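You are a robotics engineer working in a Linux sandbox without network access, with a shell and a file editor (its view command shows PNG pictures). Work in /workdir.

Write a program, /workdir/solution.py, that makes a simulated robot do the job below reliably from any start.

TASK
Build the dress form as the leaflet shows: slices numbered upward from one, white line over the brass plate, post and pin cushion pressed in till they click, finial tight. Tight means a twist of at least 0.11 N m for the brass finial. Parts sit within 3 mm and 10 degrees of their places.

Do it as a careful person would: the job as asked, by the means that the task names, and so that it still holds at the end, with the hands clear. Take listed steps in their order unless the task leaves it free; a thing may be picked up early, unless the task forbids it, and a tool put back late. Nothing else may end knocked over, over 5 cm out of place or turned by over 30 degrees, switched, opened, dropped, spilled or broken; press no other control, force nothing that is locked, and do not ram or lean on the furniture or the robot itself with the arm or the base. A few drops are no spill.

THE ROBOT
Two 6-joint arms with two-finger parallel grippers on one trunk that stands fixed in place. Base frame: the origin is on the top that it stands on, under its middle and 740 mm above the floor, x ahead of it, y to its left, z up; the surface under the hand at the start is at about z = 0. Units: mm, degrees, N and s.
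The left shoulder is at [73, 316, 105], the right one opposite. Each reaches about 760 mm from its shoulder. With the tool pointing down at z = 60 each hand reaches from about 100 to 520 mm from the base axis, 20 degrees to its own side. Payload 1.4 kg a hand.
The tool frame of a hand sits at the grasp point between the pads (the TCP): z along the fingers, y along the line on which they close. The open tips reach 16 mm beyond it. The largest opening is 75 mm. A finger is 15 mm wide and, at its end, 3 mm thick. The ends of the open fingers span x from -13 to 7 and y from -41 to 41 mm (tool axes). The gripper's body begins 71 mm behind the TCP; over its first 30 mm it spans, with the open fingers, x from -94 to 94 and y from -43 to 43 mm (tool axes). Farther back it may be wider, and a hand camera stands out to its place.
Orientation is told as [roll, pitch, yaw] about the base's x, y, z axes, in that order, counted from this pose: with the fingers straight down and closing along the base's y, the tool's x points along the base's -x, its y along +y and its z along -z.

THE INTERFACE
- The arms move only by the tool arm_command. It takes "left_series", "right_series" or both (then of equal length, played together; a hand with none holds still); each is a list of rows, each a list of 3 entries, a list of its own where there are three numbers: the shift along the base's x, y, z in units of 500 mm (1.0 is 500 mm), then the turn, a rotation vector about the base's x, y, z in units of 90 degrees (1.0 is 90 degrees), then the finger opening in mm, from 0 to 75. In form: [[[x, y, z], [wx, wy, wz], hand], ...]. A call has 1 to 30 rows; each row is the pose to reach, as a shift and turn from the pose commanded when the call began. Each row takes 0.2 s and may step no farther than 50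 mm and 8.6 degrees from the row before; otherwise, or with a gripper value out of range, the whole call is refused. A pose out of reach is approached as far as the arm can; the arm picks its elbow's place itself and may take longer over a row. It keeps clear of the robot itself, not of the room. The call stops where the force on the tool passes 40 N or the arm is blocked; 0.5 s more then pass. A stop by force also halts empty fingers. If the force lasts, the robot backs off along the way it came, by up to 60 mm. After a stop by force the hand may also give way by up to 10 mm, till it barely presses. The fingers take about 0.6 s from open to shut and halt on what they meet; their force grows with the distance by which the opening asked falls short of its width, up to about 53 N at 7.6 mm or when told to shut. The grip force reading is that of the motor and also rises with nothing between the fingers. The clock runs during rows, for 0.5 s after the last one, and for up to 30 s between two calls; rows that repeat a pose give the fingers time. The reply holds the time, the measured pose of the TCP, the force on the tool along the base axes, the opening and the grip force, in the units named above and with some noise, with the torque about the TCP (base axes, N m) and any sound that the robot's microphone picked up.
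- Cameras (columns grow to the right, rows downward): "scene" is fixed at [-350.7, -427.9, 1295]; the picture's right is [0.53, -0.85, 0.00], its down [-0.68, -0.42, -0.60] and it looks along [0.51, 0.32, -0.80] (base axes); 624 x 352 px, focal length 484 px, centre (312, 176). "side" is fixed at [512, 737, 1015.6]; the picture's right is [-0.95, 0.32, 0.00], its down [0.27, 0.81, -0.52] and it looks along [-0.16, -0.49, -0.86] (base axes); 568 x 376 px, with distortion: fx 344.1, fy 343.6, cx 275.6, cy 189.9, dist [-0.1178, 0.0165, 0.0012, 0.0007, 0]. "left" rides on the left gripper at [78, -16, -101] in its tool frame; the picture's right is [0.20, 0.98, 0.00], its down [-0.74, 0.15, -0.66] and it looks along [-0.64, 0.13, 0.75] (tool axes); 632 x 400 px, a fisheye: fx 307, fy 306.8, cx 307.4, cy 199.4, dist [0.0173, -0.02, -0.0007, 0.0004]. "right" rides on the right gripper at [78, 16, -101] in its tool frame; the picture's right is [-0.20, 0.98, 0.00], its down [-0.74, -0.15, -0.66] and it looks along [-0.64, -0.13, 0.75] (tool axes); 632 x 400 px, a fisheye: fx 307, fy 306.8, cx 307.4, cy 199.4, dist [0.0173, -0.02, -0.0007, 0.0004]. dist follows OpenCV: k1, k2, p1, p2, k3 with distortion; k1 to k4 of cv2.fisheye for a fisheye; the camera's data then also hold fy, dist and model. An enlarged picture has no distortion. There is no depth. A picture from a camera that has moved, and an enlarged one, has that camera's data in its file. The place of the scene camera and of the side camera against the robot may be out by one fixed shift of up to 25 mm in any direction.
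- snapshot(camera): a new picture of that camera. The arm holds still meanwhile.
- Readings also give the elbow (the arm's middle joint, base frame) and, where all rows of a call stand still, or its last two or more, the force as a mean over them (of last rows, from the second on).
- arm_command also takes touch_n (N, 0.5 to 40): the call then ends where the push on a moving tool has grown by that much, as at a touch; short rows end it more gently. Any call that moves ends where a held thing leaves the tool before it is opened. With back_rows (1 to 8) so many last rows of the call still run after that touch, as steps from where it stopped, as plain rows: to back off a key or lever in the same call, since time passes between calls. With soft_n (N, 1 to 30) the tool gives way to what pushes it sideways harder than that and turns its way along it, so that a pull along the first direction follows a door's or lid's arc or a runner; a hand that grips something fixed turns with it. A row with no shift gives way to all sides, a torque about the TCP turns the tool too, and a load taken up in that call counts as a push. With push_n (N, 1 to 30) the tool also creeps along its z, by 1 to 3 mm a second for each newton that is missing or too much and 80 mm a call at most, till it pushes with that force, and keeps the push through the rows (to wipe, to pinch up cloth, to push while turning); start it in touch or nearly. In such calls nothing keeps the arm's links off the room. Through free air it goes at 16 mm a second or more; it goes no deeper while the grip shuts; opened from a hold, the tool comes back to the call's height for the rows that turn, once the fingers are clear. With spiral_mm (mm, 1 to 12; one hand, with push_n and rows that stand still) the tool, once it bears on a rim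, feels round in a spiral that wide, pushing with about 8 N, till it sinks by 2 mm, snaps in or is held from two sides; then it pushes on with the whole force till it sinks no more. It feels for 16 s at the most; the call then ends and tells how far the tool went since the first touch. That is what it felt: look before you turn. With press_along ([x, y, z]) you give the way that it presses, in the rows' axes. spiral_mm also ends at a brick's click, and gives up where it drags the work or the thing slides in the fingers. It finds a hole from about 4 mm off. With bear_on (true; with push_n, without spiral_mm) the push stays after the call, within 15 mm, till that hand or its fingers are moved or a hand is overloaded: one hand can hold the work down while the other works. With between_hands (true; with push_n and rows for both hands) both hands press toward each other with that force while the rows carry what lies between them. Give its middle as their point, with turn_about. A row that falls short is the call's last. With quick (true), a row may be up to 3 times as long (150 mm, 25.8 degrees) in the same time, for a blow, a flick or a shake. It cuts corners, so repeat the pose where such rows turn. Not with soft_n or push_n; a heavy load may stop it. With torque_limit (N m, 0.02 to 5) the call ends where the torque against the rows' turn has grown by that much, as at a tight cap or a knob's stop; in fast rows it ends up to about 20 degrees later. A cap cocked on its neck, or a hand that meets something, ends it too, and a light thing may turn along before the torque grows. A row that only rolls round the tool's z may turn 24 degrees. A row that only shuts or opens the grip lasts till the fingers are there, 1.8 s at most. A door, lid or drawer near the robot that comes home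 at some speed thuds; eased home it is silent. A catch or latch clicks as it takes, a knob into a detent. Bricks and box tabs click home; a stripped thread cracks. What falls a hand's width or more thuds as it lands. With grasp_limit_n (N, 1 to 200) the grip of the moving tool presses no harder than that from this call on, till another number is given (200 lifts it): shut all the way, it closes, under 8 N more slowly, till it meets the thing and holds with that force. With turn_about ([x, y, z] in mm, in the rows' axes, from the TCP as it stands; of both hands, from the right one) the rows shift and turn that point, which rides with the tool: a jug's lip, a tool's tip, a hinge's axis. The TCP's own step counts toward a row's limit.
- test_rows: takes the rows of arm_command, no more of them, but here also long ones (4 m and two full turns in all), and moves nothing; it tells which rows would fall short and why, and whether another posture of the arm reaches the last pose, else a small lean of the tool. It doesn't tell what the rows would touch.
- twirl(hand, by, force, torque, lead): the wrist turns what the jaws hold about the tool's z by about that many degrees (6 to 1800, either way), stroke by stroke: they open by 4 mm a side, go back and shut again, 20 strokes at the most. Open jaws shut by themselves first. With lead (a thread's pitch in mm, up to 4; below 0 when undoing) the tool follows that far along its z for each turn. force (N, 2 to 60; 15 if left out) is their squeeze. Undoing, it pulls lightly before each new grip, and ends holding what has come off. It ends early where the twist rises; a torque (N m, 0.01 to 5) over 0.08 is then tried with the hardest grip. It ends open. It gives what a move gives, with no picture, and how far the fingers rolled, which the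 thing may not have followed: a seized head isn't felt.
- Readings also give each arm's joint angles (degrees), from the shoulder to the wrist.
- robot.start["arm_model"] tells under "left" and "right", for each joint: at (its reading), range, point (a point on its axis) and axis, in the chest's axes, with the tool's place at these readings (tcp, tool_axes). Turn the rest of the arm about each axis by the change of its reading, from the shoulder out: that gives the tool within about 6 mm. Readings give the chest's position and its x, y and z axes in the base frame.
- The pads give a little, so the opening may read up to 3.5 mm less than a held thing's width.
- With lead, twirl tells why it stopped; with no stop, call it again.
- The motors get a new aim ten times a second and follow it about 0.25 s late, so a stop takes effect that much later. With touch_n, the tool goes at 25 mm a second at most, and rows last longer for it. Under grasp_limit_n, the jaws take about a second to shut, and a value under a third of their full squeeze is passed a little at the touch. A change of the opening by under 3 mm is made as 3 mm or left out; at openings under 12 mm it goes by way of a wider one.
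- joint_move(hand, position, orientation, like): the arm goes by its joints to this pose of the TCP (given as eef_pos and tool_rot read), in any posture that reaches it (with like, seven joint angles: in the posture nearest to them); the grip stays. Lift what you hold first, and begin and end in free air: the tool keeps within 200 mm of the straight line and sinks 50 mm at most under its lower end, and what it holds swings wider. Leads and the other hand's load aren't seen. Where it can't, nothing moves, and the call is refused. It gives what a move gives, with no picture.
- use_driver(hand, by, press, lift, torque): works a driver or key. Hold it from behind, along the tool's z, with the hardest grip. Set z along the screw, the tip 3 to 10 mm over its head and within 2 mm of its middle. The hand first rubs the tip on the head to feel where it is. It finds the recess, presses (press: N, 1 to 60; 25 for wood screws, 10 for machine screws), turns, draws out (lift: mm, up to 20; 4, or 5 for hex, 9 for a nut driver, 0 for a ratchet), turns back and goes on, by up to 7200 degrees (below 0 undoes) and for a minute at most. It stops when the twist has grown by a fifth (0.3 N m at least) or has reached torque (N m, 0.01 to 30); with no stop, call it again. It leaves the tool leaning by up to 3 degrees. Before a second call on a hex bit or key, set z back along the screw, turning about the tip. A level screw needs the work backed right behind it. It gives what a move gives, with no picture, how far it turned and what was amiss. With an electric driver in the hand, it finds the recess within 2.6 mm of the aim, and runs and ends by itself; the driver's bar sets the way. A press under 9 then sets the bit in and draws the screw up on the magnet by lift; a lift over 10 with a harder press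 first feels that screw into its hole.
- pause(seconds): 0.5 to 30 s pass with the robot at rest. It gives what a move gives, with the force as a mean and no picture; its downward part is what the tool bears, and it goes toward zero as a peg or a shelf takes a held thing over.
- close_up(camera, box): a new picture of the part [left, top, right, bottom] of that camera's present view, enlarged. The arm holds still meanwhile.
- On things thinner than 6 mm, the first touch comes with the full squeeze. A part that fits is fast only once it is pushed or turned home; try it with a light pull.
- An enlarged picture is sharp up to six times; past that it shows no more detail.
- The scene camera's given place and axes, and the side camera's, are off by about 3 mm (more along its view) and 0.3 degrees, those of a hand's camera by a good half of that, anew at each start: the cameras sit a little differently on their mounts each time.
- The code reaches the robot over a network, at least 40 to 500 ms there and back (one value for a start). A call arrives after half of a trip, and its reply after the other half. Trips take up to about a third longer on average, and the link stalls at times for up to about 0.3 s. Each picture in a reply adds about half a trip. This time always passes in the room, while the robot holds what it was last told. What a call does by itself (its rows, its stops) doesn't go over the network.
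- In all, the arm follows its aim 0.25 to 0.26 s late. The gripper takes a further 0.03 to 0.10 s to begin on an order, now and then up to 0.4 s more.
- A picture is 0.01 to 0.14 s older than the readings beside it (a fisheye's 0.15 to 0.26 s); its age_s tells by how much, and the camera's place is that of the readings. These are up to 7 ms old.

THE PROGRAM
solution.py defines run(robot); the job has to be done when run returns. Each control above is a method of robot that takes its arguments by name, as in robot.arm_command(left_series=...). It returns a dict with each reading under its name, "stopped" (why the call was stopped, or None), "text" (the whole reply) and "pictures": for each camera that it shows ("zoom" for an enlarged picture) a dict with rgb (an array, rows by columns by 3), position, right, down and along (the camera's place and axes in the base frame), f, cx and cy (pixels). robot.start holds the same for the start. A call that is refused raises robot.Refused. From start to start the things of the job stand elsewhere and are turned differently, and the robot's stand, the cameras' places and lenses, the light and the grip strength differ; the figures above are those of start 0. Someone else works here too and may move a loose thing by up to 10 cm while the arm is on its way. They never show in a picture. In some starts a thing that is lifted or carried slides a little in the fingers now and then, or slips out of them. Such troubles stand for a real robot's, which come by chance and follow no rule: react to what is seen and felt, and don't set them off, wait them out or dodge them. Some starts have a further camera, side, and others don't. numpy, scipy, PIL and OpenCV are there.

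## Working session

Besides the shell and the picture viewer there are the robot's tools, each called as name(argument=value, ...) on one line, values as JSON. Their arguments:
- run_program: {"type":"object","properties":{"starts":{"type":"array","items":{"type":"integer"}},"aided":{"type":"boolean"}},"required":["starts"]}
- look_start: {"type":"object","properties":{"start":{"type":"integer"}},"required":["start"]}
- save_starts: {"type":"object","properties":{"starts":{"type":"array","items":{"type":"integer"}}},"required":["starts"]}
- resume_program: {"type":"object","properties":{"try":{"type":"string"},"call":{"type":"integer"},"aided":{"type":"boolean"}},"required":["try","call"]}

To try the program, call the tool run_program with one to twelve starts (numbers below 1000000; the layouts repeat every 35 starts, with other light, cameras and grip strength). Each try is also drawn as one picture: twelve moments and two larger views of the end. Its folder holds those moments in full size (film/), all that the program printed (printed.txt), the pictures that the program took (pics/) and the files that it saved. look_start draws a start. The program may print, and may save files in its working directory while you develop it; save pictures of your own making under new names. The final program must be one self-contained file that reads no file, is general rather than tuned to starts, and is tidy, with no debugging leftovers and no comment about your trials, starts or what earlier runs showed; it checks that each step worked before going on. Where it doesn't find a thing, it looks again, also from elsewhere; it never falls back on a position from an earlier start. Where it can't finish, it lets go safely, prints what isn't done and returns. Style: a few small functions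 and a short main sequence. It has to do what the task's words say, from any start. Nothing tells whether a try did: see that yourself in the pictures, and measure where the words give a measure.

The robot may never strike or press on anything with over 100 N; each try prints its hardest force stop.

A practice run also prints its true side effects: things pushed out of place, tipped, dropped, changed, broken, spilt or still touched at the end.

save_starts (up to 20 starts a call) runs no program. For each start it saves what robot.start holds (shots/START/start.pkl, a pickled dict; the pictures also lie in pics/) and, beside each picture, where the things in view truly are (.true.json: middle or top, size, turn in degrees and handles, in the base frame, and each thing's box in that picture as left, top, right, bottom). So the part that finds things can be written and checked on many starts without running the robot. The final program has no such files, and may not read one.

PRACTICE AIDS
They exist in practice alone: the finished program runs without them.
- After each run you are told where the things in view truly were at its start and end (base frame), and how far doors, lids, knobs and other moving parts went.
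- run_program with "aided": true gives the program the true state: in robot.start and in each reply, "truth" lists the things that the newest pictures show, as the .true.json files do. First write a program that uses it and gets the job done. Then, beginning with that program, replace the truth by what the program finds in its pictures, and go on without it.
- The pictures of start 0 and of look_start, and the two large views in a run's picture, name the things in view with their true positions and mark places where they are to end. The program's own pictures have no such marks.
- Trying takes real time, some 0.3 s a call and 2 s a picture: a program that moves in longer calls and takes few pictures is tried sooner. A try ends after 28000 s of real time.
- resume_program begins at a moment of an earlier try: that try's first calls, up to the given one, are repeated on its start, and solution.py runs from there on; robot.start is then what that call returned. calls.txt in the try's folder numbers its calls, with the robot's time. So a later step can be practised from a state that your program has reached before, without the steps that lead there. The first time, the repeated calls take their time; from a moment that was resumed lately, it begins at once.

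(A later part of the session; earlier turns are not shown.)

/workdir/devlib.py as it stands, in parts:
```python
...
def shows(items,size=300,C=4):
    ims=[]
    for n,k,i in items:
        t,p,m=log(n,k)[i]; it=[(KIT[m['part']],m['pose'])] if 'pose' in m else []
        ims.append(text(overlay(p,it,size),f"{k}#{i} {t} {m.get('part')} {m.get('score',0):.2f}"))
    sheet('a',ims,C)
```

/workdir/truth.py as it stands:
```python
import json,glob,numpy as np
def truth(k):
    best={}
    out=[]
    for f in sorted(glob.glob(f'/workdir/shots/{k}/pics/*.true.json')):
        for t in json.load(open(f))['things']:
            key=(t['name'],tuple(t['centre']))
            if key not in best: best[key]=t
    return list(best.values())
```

View /workdir/runs/044_start25/film.png

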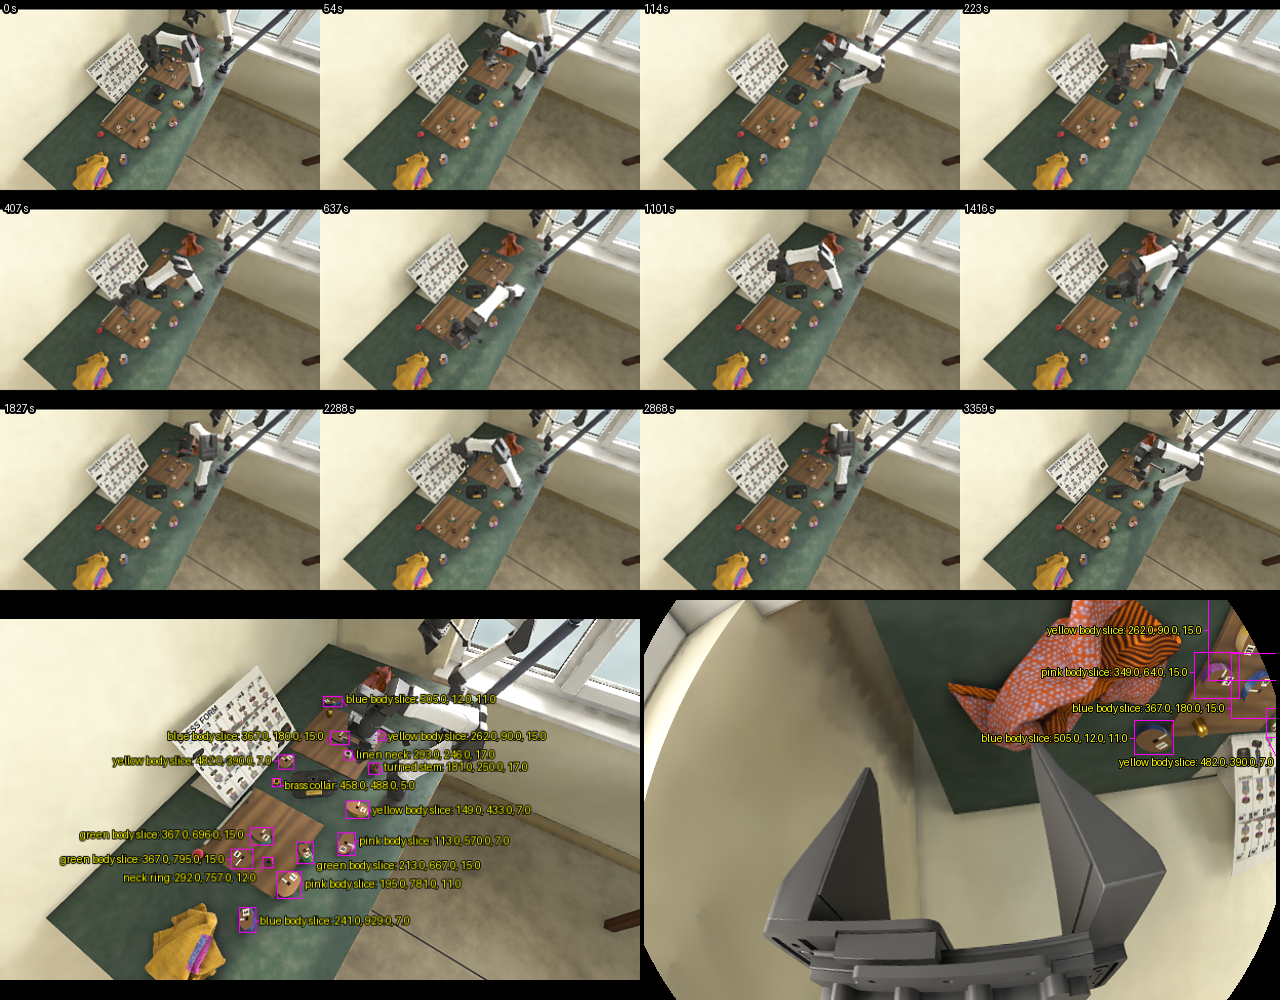

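```bash
cd /workdir && cat src/i_handle.py | grep -v "^ *trace("
```

```text
# ---------------------------------------------------------------- taking and leaving things

def pinch(point, azimuth, tilt, depth):
    """The hand's pose that has a point between its pads, with the fingertips at most so far below it."""
    sine, cosine = np.sin(np.radians(tilt)), max(0.1, np.cos(np.radians(tilt)))
    toward_edge = np.clip(tilt / 8, -4, 4) if depth < 8 else 0
    beyond = np.clip((depth - (7 - abs(toward_edge)) * abs(sine)) / cosine, 2, 10)
    return tool(point + 0.3 * toward_edge * toward(azimuth), azimuth, tilt) @ frame(at=(-toward_edge, 0, beyond - 16))


def hole_pinch(part, azimuth, tilt, side):
    """The hand's pose that has one fingertip's corner in a slice's hole and the other one outside its wall."""
    outward = toward(azimuth + 90 * side)
    bottom, top = (np.max(outline @ outward) for outline in np.split(part.solid, 2))
    ahead, down, _ = HOLE * toward(2 * tilt)
    corner = outward * (HOLE + top + (bottom - top) * down / SLICE) / 2 - ahead * toward(azimuth) + UP * (SLICE - down)
    return tool(corner, azimuth, tilt) @ frame(at=(-7, 0, -16))


def hover(hand, by=60.0):
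    """The hand's pose drawn up and back from a grasp."""
    return shifted(hand, by * unit(UP - hand[..., :3, 2]))


def taper(part, outward):
    """By what angle a slice's wall leans inward on the side that faces a direction."""
    bottom, top = (np.max(outward @ outline.T, -1) for outline in np.split(part.solid, 2))
    return np.degrees(np.arctan2(bottom - top, SLICE))


def wedge(part, grasp):
    """The angle by which a pinch on a slice has to rely on friction."""
    closing = grasp[..., :3, 1]
    outward = closing * np.sign(-inv(grasp)[..., 1, 3:])
    angle = np.where(by_hole(part, grasp), taper(part, outward), taper(part, closing) + taper(part, -closing)) / 2
    return angle * np.sign(-grasp[..., 2, 2])


def slice_grasps(part, azimuths):
    middle = (part.solid.min(0) + part.solid.max(0)) / 2 * [1, 0, 0]
    outer = itertools.product([middle + UP * (part.waist + up) for up in (0, 3)], azimuths, range(-40, 55, 5))
    inner = itertools.product(azimuths, range(25, 55, 5), (1, -1))
    found = np.array([pinch(*way, part.depth) for way in outer] + [hole_pinch(part, *way) for way in inner])
    return found[(width(part, found) < 67) & (wedge(part, found) < np.where(by_hole(part, found), 10, 14))]


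def grasps(part):
    """Poses of the hand on a part, in the part's frame."""
    flip, azimuths = frame(rot([180, 0, 0]), UP * part.height), range(0, 360, 15)
    if part.name == "post":
        heights = range(80, 216, 15) if part.tried else range(110, 171, 15)
        ways = itertools.product(np.outer(heights, UP), azimuths[::6], [*range(-100, -40, 5), *range(60, 105, 5)])
        return np.array([tool(*way) for way in ways]) @ frame(at=-12 * UP)
    if part.number:
        found, overturned = slice_grasps(part, azimuths[::6]), replace(part, solid=apply(flip, part.solid[::-1]))
        return found if lean(part.pose) < 90 else np.concatenate([found, flip @ slice_grasps(overturned, (90, 270))])
    tilts = range(-30, 55, 5) if lean(part.pose) < 45 else range(-180, 180, 10)
    found = [pinch(*way, part.depth) for way in itertools.product([UP * (part.waist + up) for up in (0, 2)], azimuths, tilts)]
    if part.name == "stem" and lean(part.pose) > 135:
        found += [flip @ pinch(UP * 4, *way, 3.4) for way in itertools.product(azimuths, range(-40, 55, 5))]
    return np.array(found)


def by_hole(part, grasp):
    return (np.abs(apply(inv(grasp), UP[None] * SLICE)[..., 0, 1]) > 8.5) & bool(part.number)


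def width(part, grasp):
    beside = np.abs(apply(inv(grasp), UP[None] * SLICE)[..., 0, 1])
    return np.where(by_hole(part, grasp), 2 * (beside - HOLE), np.ptp(apply(inv(grasp), part.solid)[..., 1], axis=-1))


def opening(part, grasp):
    return float(min(75, np.max(width(part, grasp) + np.where(by_hole(part, grasp), 7, 12))))


def strain(arm, poses, beyond=9):
    """Grows as poses come near the ends of the arm's joints."""
    return np.nan_to_num((np.clip(1 - leeway(arm.joints_for(poses)) / 15, 0, 1) ** 2).sum(-1), nan=beyond)


def grasp_costs(room, part, hands, choices):
    """How awkward it is to take or leave a part with each of these poses of the hand; inf where it is barred."""
    margin = np.full(len(hands), -1.0)
    widths = np.round(width(part, choices))
    for size in np.unique(widths):
        same = widths == size
        margin[same] = room.margin(hands[same], opening(part, choices[same]))
        for by in (20, 60):
            same &= margin > 0
            if same.any():
                margin[same] = np.minimum(margin[same], room.margin(hover(hands[same], by), opening(part, choices[same])))
    askew = np.abs(hands[:, 2, 1])
    return np.where(margin > 0, 8 / np.maximum(margin, 1) + strain(room.arm, hands) + strain(room.arm, hover(hands, 70)).clip(0, 2) + 3 * askew ** 2, np.inf)


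def preference(part, choices, tilt):
    """Dislike of grasps for leaning otherwise than wished and for pinching a part away from its waist."""
    leaning = np.degrees(np.arctan2(-choices[:, 2, 0], -choices[:, 2, 2]))
    if part.name == "post":
        return np.abs(choices[:, 2, 3] + 12 * choices[:, 2, 2] - part.waist) / 20 + np.abs(np.abs(leaning) - 65) / 20
    shallow = apply(choices, [(7, 0, 16), (-7, 0, 16)])[..., 2].min(1) - part.waist + part.depth
    cost = np.abs(leaning - tilt) / 15 + np.clip(shallow, 0, 3) * (part.depth < 8) + 0.7 * (width(part, choices) > 59)
    if part.number:
        cost = np.where(by_hole(part, choices), 3 + np.abs(leaning - 42) / 10, cost) + np.maximum(wedge(part, choices), 0) ** 2 / 20
    return cost


def worn(part, choices):
    """Dislike of grasps that are like those that have already failed."""
    return sum(0.7 * (apart(choices, grasp)[1] < 12) for grasp in part.tried)


def look_at(bench, arm, part):
    """Measures a part that lies on the table before the hand."""
    picture, was = arm.close_up(part.middle, part.radius + 12), part.pose
    if part is bench.post:
        guess = Guess(part, was, [picture], (2, 4, 0.6, 0.5, 0.5, 1), flat(part.middle, heading(was[:3, 2])))
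    else:
        guess = Guess(part, was, [picture], (5, 5, 1.5, 2, 2, 5 if part.number or lean(was) > 45 else 0.1))
    fit = locate(guess)
    value = merit(bench, part, fit, [picture])
    if value < (0.7 if part.number else 0.45):
        part.miss()
        raise Failed(f"the {part.name} is not where it was")
    part.pose = fit.pose


def approach(arm, hand, hole):
    """Takes the open fingers from above to a grasp. Tells if they got there."""
    if hole:
        for _ in range(3):
            arm.settle(shifted(hand, 9 * UP))
            arm.line(shifted(hand, -2 * UP), step=3, rest=1)
            if abs((inv(hand) @ arm.pose)[1, 3]) < 1.8:
                break
    else:
        arm.settle(hover(hand, 20))
        arm.line(hand, step=6, rest=1)
        if apart(arm.pose, hand)[0] < 7:
            arm.settle(hand, within=1, tries=2)
    return apart(arm.pose, hand)[0] < 4.5


def reach_for(bench, arm, part, grasp, gap):
    """Brings the hand over a part and looks at it from close by. Returns the hand's pose on the part."""
    part.tried.append(grasp)
    arm.grip(gap)
    bench.move(arm, hover(part.pose @ grasp), 110)
    arm.settle(hover(part.pose @ grasp), within=2)
    look_at(bench, arm, part)
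    return part.pose @ grasp


def take(bench, arm, part, grasp):
    """Grasps a part and lifts it."""
    hand = reach_for(bench, arm, part, grasp, opening(part, grasp))
    force = 200 if part in (bench.cushion, bench.post, bench.finial) else 20 if by_hole(part, grasp) else 30
    if not (approach(arm, hand, by_hole(part, grasp)) and -6 < arm.grip(0, force) - width(part, grasp) < 3):
        arm.grip(opening(part, grasp))
        arm.line(hover(hand), rest=1)
        raise Failed(f"the fingers missed the {part.name}")
    arm.load, arm.held = part, inv(arm.pose) @ part.pose
    arm.held[1, 3] = inv(grasp)[1, 3]
    arm.line(hover(hand), rest=1)
    check_held(arm)


def held_guess(arm, pictures):
    """How the load is thought to be held; a single picture tells little about how far off a plain part is."""
    farther = 2.5 if arm.load.number or len(pictures) > 1 else 0.4
    spread = (2.5, 0.7, farther, 1.5, 3, 1.5) if arm.load.name != "post" else (4, 0.5, 4, 0.7, 2, 0.7)
    return Guess(arm.load, arm.pose @ arm.held, pictures, spread, arm.pose @ frame(rot([0, -35, 0]), UP * 10))


def check_held(arm, picture=None):
    """Measures how the hand holds its load."""
    part, hand = arm.load, arm.pose
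    picture = picture or arm.close_up(hand[:3, 3], min(part.radius + 8, 60))
    sideways, most = ((0, 10, -10), 40) if part.number else ((0,), 80)
    turns, guess = itertools.product(sideways, range(-most, most + 1, 10), sideways), held_guess(arm, [picture])
    fit = locate_widely(guess, turns, (5, 2, min(5, 2 * guess.spread[2]), 5, 5, 5), 0.45 if part.name == "post" else 0.75)
    if fit.score < 0.42:
        raise Failed(f"the {part.name} is not in the fingers as it should be")
    arm.held = inv(hand) @ fit.pose


def release(arm):
    """Opens the fingers and draws the hand back from what it held."""
    part, hand = arm.load, arm.pose
    part.pose, arm.load = hand @ arm.held, None
    arm.grip(opening(part, inv(arm.held)))
    arm.reckon()
    arm.line(hover(hand), step=10, rest=1)


def put(bench, arm, pose):
    """Sets the load down on the table."""
    part = arm.load
    bench.move(arm, hover(pose @ inv(arm.held)), 110)
    with contextlib.suppress(Failed):
        check_held(arm)
    hand = pose @ inv(arm.held)
    arm.settle(hover(hand, 15), within=1.5)
    arm.line(shifted(hand, -1.5 * UP), step=4, rest=1)
    release(arm)
    part.pose = pose
    if part.number and 45 < lean(pose) < 135:
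        part.lose()
    else:
        with contextlib.suppress(Failed):
            look_at(bench, arm, part)
    seek(bench, part)


def put_back(bench, arm):
    """Sets the load down where it came from; if it has turned in the fingers, as nearly level as the hand can."""
    part, room = arm.load, bench.room(arm, arm.load, alone=True)
    poses = turned(part.pose, np.outer(sorted(range(-90, 91, 5), key=abs), (part.pose @ inv(arm.held))[:3, 1]), part.middle)
    poses = shifted(poses, UP * (part.points[:, 2].min() - apply(poses, part.solid)[..., 2:].min(1)))
    hands = poses @ inv(arm.held)
    put(bench, arm, poses[np.argmax(room.margin([hands, hover(hands)], opening(part, inv(arm.held))).min(0) > 0)])


def stances(part):
    """Ways to leave a part: turn, height over the floor and dislike. An overturned slice is left to topple right side up."""
    if lean(part.pose) < 45:
        return [((0, 0, 0), 0, 0)]
    if part.number:
        return [((side * angle, 0, 0), 12, (angle - 60) / 3) for angle in (60, 65, 70, 75) for side in (1, -1)] + [((180, 0, 0), 0, 20)]
    return [((0, rest, 0), 0, 8 * bool(rest)) for rest in sorted({*part.rests[:2], 90})]


def berths(bench, part):
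    """Poses in which a part may be left on a level, free place, and how much each one's place and stance are disliked."""
    floor, centre = bench.floor, bench.base.pose[:3, 3]
    steps = cv2.morphologyEx(floor.heights, cv2.MORPH_GRADIENT, np.ones((3, 3))) > 2
    level, room = Ground.distances(steps), Ground.distances(bench.things(part).with_solid(oval(1, SWEEP) + centre).heights > 0)
    spots, found = floor.surface[105::10, ::10].reshape(-1, 3), []
    spots = spots[(room.at(spots) > 20) & (norm(spots - bench.builder.foot) < 620)]
    for (turn, height, dislike), yaw in itertools.product(stances(part), range(0, 360, 20)):
        stance = grounded(part, frame(rot(UP * yaw) @ rot(turn)) @ frame(at=-UP * part.height / 2), Ground())
        points = spots[:, None] + apply(stance, part.solid)
        around = room.at(points).min(1)
        good = (level.at(points).min(1) > 6) & (around > 12)
        found.append((shifted(stance, spots[good] + height * UP), 40 / np.minimum(around[good], 80), np.full(good.sum(), dislike)))
    poses, places, dislike = map(np.concatenate, zip(*found))
    places += np.abs(norm(poses[:, :3, 3] - bench.builder.foot) - 340) / 150 + norm(poses[:, :3, 3] - part.middle) / 600
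    return poses, places + bench.rng.uniform(0, 0.5, len(poses)), dislike


def easiest(arm, floor, poses, choices, costs):
    """For each pose of a part, the grasp that suits the arm best on a bare floor: its cost and its index."""
    if len(poses) > 500:
        return map(np.concatenate, zip(*(easiest(arm, floor, half, choices, costs) for half in np.array_split(poses, 2))))
    hands = poses[:, None] @ choices
    corners = np.reshape(arm.hand_solids(30)[-5:], (-1, 3))
    lowest = (hands[..., 2, :3] @ corners.T).min(-1) + hands[..., 2, 3]
    fits = (lowest > floor.at(poses[:, None, :3, 3])) & (np.abs(hands[..., 2, 1]) < 0.2)
    total = np.full(fits.shape, np.inf)
    total[fits] = strain(arm, hands[fits], np.inf)
    return (total + costs).min(1), (total + costs).argmin(1)


def picks(bench, arm, part, built=False):
    """The easiest grasps by which an arm can take a part, and their costs."""
    choices, room = grasps(part), bench.room(arm, part, alone=True, built=built)
    costs = grasp_costs(room, part, part.pose @ choices, choices) + preference(part, choices, 15) + worn(part, choices)
    best = np.argsort(costs)[:min(40, np.isfinite(costs).sum())]
    return choices[best], costs[best]


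def restage(bench, part, wanted, wishes, built=False):
    """Moves a part to where the building arm can take it by a wanted grasp, or at least toward there."""
    builder, plans, few = bench.builder, [], np.argsort(wishes + bench.rng.uniform(0, 1, len(wishes)))[:100]
    wanted, wishes = wanted[few], wishes[few]
    poses, places, dislike = berths(bench, part)
    dislike = dislike + places
    for arm in bench.arms:
        choices, costs = picks(bench, arm, part)
        if not len(choices):
            continue
        spins = flat(np.zeros(3), np.add.outer([90, 270], -heading(choices[:, :3, 1])).reshape(-1, 1) * (not part.number))
        choices, costs = np.concatenate([choices] * 2), np.tile(costs, 2)
        near = np.argsort(places + np.clip(norm(poses[:, :3, 3] - arm.foot) - 520, 0, None) / 20)[:3000]
        leave, way = easiest(arm, bench.floor, poses[near], spins @ choices, costs)
        after, aim = easiest(builder, bench.floor, poses[near], wanted, wishes)
        best = np.argsort(dislike[near] + leave + np.minimum(after, 30))[:300]
        ends, way, aim = poses[near[best]] @ spins[way[best]], way[best], aim[best]
        after = wishes[aim] + grasp_costs(bench.room(builder, part, alone=True, built=built), part, poses[near[best]] @ wanted[aim], wanted[aim])
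        total = dislike[near[best]] + costs[way] + np.minimum(after, 30)
        total += grasp_costs(bench.room(arm, part, alone=True), part, ends @ choices[way], choices[way])
        plans.append((total.min(), arm, choices[way[total.argmin()]], ends[total.argmin()]))
    cost, arm, grasp, pose = min(plans, key=lambda plan: plan[0], default=[np.inf] * 4)
    if np.isinf(cost):
        return haul(bench, part)
    take(bench, arm, part, grasp)
    put(bench, arm, pose)
    part.tried.pop()


def hooks(part, radial):
    """Poses of the shut fingertips in the hole of an upright part, and their costs."""
    azimuth, tilt, spin = np.array(list(itertools.product(radial + np.arange(-90, 91, 10), range(30, 63, 4), (-55, -30, 0, 30, 55)))).T[..., None]
    hands = tool(apply(part.pose, UP * part.height) - 3 * UP, azimuth, tilt, spin) @ frame(at=(-7, 0, -16))
    return hands, (tilt / 10 + np.abs(spin) / 40).ravel()


def nips(part, radial):
    """Pinches that reach far, as the hand is rolled to keep its camera off the table, and their costs."""
    hands, costs, bottom = [], [], np.array([*part.middle[:2], part.points[:, 2].min()])
    for azimuth, tilt, roll in itertools.product(radial + np.arange(-60, 61, 5), range(40, 67, 2), range(-30, 31, 6)):
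        point = bottom + UP * (8 + part.solid[:, 0].max() * abs(np.sin(np.radians(roll))))
        hands.append(turned(pinch(point, azimuth, tilt, 7), roll * toward(azimuth), point))
        costs.append(tilt / 20 + (roll / 10) ** 2)
    return np.array(hands), np.array(costs)


def end_nips(part, _):
    """Shallow pinches on the two ends of a part that lies on its side, and their costs."""
    ways = list(itertools.product(heading(part.pose[:3, 2]) + np.array([90, 270]), range(-30, 67, 4), (4, 6)))
    return np.array([pinch(part.middle, *way) for way in ways]), np.array([abs(tilt) / 20 - depth / 2 for _, tilt, depth in ways])


def haul_plans(bench, arm, part, kind):
    """Ways to bring a part into the open, dragged by its hole or carried just over the table: cost, arm, grasp and shift."""
    (hands, costs), room = kind(part, heading(part.middle - arm.foot)), bench.room(arm, part, alone=True)
    choices, hooked = inv(part.pose) @ hands, kind is hooks
    gap, lift = (0, 0) if hooked else (min(75, np.median(width(part, choices)) + 5), 45)
    margin = room.margin([hands, hover(hands, 20), hover(hands)], gap, -0.6).min(0)
    costs += 8 / margin + 2 * strain(arm, hands, 2) + worn(part, choices)
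    shifts = np.concatenate([length * toward(np.arange(0.0, 360, 10)) for length in (40, 70, 100, 140)])
    track = part.points + shifts[:, None, None] * np.linspace(0, 1, 12)[:, None, None]
    floor, around = bench.footing().at(track), Ground.distances(bench.things(part).heights > 0).at(track).min(2)
    gains = np.abs(norm(part.middle + shifts - arm.foot) - 380) / 15 + 40 / (5 + around[:, -1]) + np.ptp(floor[:, -1], axis=1) / 4
    around[:, :-1] = Ground.distances(bench.things(part).heights > 0.8 * lift).at(track[:, :-1]).min(2)
    passable = (np.diff(floor.mean(2)).max(1) < 0.3 + lift) & (around.min(1) >= np.minimum(around[:, 0], 6))
    shifts[:, 2], plans = np.minimum(floor[:, -1].max(1) - floor[:, 0].max(1), lift), []
    for i in sorted(np.flatnonzero((margin > 0) & (hooked | (width(part, choices) < 69))), key=lambda i: costs[i])[:40]:
        astray = hooked * np.abs(wrap(heading(-shifts) - heading(hands[i, :3, 2]))) / 90
        for k in sorted(np.flatnonzero(passable & (astray < 1)), key=lambda k: gains[k] + 3 * astray[k] ** 2)[:6]:
            way = shifted(hands[i], np.outer(np.linspace(0.2, 1, 7), shifts[k]))
            if room.margin([*shifted(way, lift * UP), way[-1], hover(way[-1])], gap, -0.9).min() > 0:
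                plans.append((costs[i] + gains[k] + 3 * astray[k] ** 2, arm, choices[i], shifts[k]))
    return plans


def haul(bench, part):
    """Brings a part that cannot be grasped well as it lies to a better place."""
    kinds = [end_nips if 70 < lean(part.pose) < 110 else nips]
    if lean(part.pose) < 45 and part not in (bench.cushion, bench.finial):
        kinds = [nips, hooks] if len(part.tried) % 3 == 2 else [hooks, nips]
    for kind in kinds:
        if plans := [plan for arm in bench.arms for plan in haul_plans(bench, arm, part, kind)]:
            break
    else:
        part.miss()
        raise Failed(f"no way to grasp the {part.name}")
    (_, arm, grasp, shift), hooked = min(plans, key=lambda plan: plan[0]), kind is hooks
    gap, lift = (0, -6) if hooked else (width(part, grasp) + 6, 48)
    hand = reach_for(bench, arm, part, grasp, gap)
    arm.settle(shifted(hand, 12 * UP), within=1)
    arm.line(hand, step=4, rest=1)
    arm.grip(0, 15)
    for by in (lift * UP + 8 * unit(shift) * (not hooked), shift + lift * UP, shift + 2 * UP):
        arm.line(shifted(hand, by), step=5, rest=1)
    arm.grip(gap)
    arm.follow([shifted(hand, shift + 15 * UP), hover(shifted(hand, shift))], rest=1)
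    part.lose(part.middle + shift * 0.7)
    seek(bench, part)
```

```bash
cd /workdir && ls runs/044_start25/pics | wc -l; ls runs/044_start25 | head -30; ls runs/044_start25/pics | sed -n 60,130p | grep png | tr '\n' ' '; cat devlib.py
```

```text
566
calls.txt
ckpt_111_358.9.pkz
ckpt_72_206.9.pkz
ckpt_94_328.2.pkz
ckpt_95_332.8.pkz
film
film.png
log.pkl
pics
printed.txt
solution.py
survey2.pkl
trace.txt
072_right.png 077_left.png 079_left.png 082_left.png 084_left.png 087_left.png 089_left.png 092_left.png 098_zoom.png 101_zoom.png 103_zoom.png 106_zoom.png 109_zoom.png 111_zoom.png 115_zoom.png 117_zoom.png 120_zoom.png 121_zoom.png 126_zoom.png 139_zoom.png 149_zoom.png 167_zoom.png 169_zoom.png 171_zoom.png 173_zoom.png 178_zoom.png 195_zoom.png 197_zoom.png 199_zoom.png 202_zoom.png 206_zoom.png 210_zoom.png 212_zoom.png 214_zoom.png 217_zoom.png 219_zoom.png import pickle, glob, os, numpy as np, cv2
import lib
from lib import *
from truth import truth
class R: pass
def mk(d):
    p=Picture.__new__(Picture); p.__dict__.update(d); p._smoothed={}; return p
def load(k, redo=False):
    cache=f'/workdir/data/cal{k}.pkl'
    f=sorted(glob.glob(f'/workdir/runs/*_start{k}/survey.pkl'))[0]
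    start,ds=pickle.load(open(f,'rb'))
    r=R(); r.start=start
    arms=[Arm(r,'left'),Arm(r,'right')]
    if os.path.exists(cache) and not redo:
        errs,ds,points=pickle.load(open(cache,'rb'))
        for a,e in zip(arms,errs): a.errors=e
        pics=[mk(d) for d in ds]
    else:
        pics=[mk(d) for d in ds]
        points=calibrate(arms,pics)
        for p in pics: p._free=None
        pickle.dump(([a.errors for a in arms],[p.__dict__ for p in pics],points),open(cache,'wb'))
    return arms,pics,points
def save(name,rgb):
    cv2.imwrite(f'/workdir/v/{name}.png',np.ascontiguousarray(np.clip(rgb,0,255).astype(np.uint8)[...,::-1]))
def mosaic(pics,xs,ys,z):
    P=np.stack([*np.meshgrid(xs,ys,indexing='ij'),np.full((len(xs),len(ys)),float(z))],-1)
    best=np.zeros(P.shape[:2]); img=np.zeros(P.shape,np.float32)
    for p in pics:
        px=p.project(P); d=P-p.eye
        res=p.focal[0]/norm(d)*np.abs(unit(d)[...,2])*p.shows(px)
        m=res>best; img[m]=p.colours(px)[m]; best=np.maximum(best,res)
    return img

class M:
    def __init__(s,shape,discs=()): s.shape,s.discs=shape,discs
def draw(model,pose,pic,size=None,crop=None):
    im=pic.rgb.copy(); k=1
    pts=in_sight(model.shape,apply(inv(pose),pic.eye),model.discs)[0]
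    px=pic.project(apply(pose,pts))
    if crop:
        c=pic.project(apply(pose,model.shape[:,:3].mean(0))); h=max(12,crop*pic.focal[0]/norm(pose[:3,3]-pic.eye)); k=size/(2*h)
        A=np.array([[k,0,size/2-k*c[0]],[0,k,size/2-k*c[1]]]); im=cv2.warpAffine(im,A,(size,size),flags=cv2.INTER_CUBIC); px=px@A[:,:2].T+A[:,2]
    elif size:
        k=size/im.shape[1]; im=cv2.resize(im,None,fx=k,fy=k,interpolation=cv2.INTER_AREA); px=(px+.5)*k-.5
    for u,v in px: cv2.circle(im,(int(u*16),int(v*16)),16,(0,255,255),-1,cv2.LINE_AA,4)
    return im
def sheet(name,ims,C):
    ims=list(ims)
    while len(ims)%C: ims.append(0*ims[0])
    save(name,np.vstack([np.hstack(ims[i:i+C]) for i in range(0,len(ims),C)]))
def text(im,s,row=0):
    cv2.putText(im,s,(3,13+14*row),0,.45,(255,255,0),1,cv2.LINE_AA); return im
np.set_printoptions(suppress=True,linewidth=220,precision=2)
def getlog(n,k='*'):
    f=open(glob.glob(f'/workdir/runs/{n:03d}_start{k}/log.pkl')[0],'rb'); out=[]
    def pic(d):
        p=mk(d)
        if p.rgb.ndim<3: p.rgb=cv2.imdecode(p.rgb,1)
        if 'mask' in d: p._free=np.unpackbits(d['mask'])[:p.rgb.shape[0]*p.rgb.shape[1]].reshape(p.rgb.shape[:2])>0
        return p
    while True:
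        try: t,d,m=pickle.load(f)
        except EOFError: return out
        if 'side' in m: m['side']=pic(m['side'])
        out.append((t,pic(d),m))
KIT={p.name:p for p in kit()+[base_plate()]}
def overlay(pic,items,size=400):
    im=pic.rgb.copy(); im[~pic.free]=(im[~pic.free]*.6+[30,0,0]).astype(np.uint8)
    k=size/im.shape[1]; im=cv2.resize(im,(size,int(im.shape[0]*k)),interpolation=cv2.INTER_AREA)
    for (model,pose),c in zip(items,[(0,255,255),(255,255,0),(255,0,255)]*20):
        px=(pic.project(apply(pose,in_sight(model.shape,apply(inv(pose),pic.eye),model.discs)[0]))+.5)*k-.5
        for u,v in px: cv2.circle(im,(int(u*16),int(v*16)),12,c,-1,cv2.LINE_AA,4)
    out=np.zeros((size,size,3),np.uint8); out[:len(im)]=im[:size]
    return out
def show(n,idx,k='*',size=400,C=4,name='a'):
    L=getlog(n,k); ims=[]
    for i in idx:
        t,p,m=L[i]; items=[(KIT[m['part']],m['pose'])] if 'pose' in m else []
        if 'target' in m: items.append((KIT[m['target'][0]],m['target'][1]))
        for q in [p]+([m['side']] if 'side' in m else []): ims.append(text(overlay(q,items,size),f"#{i} {t} {m.get('part')} {m.get('score',0):.2f}"))
    sheet(name,ims,C)
lib.trace=lambda *a,**k: print('  ',*a,k or '')
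def bench_for(k):
    arms,pics,P=load(k)
    b=Bench(arms[0].robot); b.arms=arms
    return b,pics,P
def mapped(k,redo=False):
    b,pics,P=bench_for(k); f=f'/workdir/data/map{k}.pkl'
    if redo or not os.path.exists(f):
        map_table(b,pics,P); pickle.dump((b.arms[0].stand,b.centre,b.wood,b.floor.heights,b.fixed.heights,b.sheet),open(f,'wb'))
    else:
        L,b.centre,b.wood,fl,fx,b.sheet=pickle.load(open(f,'rb')); b.floor,b.fixed=Ground(fl),Ground(fx)
        for a in b.arms: a.stand=L
        for p in pics: p.pose=L@p.pose
    return b,pics
STARTS=(0,2,4,5,7,8,9,12,13,16,17,18)
def true_parts(k):
    """name -> (middle, truth entry) in the calibrated frame"""
    s=pickle.load(open('/workdir/data/gauge.pkl','rb'))[k]; out={}
    for t in truth(k):
        c=np.array(t['centre'],float); w=(c[0]+1j*c[1])*s[0]+s[1]
        if 'slice' in t['name']:
            cands=[n for n in range(1,13) if ['blue','pink','yellow','green'][(n-1)%4] in t['name']]
            n='slice %d'%min(cands,key=lambda n: abs(np.ptp(KIT[f'slice {n}'].solid[:,1])-t['size'][0])+abs(np.ptp(KIT[f'slice {n}'].solid[:,0])-t['size'][1]))
        else: n=next((m for m in ('neck ring','collar','stem','neck','cushion','finial','post') if m in t['name']),t['name'])
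        out[n]=(np.array([w.real,w.imag,c[2]]),dict(t,yaw=t['yaw']+np.degrees(np.angle(s[0]))))
    return out
def searched(k):
    b,pics=mapped(k); f=f'/tmp/search{k}.pkl'; c=b.centre
    if os.path.exists(f):
        L=pickle.load(open(f,'rb')); oh=lib.overhead; it=iter(L); lib.overhead=lambda *a:next(it); S=Search(b,pics,c,560,.34); lib.overhead=oh
    else:
        oh=lib.overhead; L=[]; lib.overhead=lambda *a:(L.append(oh(*a)),L[-1])[1]; S=Search(b,pics,c,560,.34); lib.overhead=oh; pickle.dump(L,open(f,'wb'))
    return b,pics,S
def ckpt(n,k,call=None):
    import gzip
    fs=sorted(glob.glob(f'/workdir/runs/{n:03d}_start{k}/ckpt_{call or "*"}_*.pkz'),key=lambda f:int(f.split('_')[-2]))
    s=pickle.load(gzip.open(fs[-1],'rb')); r=R(); r.start={**s['start'][1],'pictures':s['start'][2]}; b=Bench(r)
    un=lambda o: Ground(o[1]) if o[0]=='Ground' else o[1]
    for a,d in zip(b.arms,s['arms']):
        a.__dict__.update({k:un(v) for k,v in d.items()}); T=links(a.aim,a.foot)[-1]; q=a.aim
        a.reply={**r.start,a.name+'_eef_pos':T[:3,3],a.name+'_tool_rot':Rotation.from_matrix(T[:3,:3]@DOWN).as_euler('xyz',degrees=True),a.name+'_joint angles':[-a.side*q[0],q[1],0,q[2],q[3],90+a.side*q[4],a.side*q[5]]}
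    b.__dict__.update({k:un(v) for k,v in s['bench'].items()})
    for p,d in zip(b.parts+[b.base],s['parts']): p.__dict__.update(d)
    return b
_L={}
def log(n,k):
    if (n,k) not in _L: _L.clear(); _L[n,k]=getlog(n,k)
    return _L[n,k]
def shows(items,size=300,C=4):
    ims=[]
    for n,k,i in items:
        t,p,m=log(n,k)[i]; it=[(KIT[m['part']],m['pose'])] if 'pose' in m else []
        ims.append(text(overlay(p,it,size),f"{k}#{i} {t} {m.get('part')} {m.get('score',0):.2f}"))
    sheet('a',ims,C)
```

```bash
cd /workdir && export OMP_NUM_THREADS=1 OPENBLAS_NUM_THREADS=1 && python3 -c "
from devlib import *
shows([(44,25,i) for i in (11,12,16,17,21,23,33,35)]+[(44,20,i) for i in (329,330,333,335)],330,4)
"
```

```text
(no output)
```

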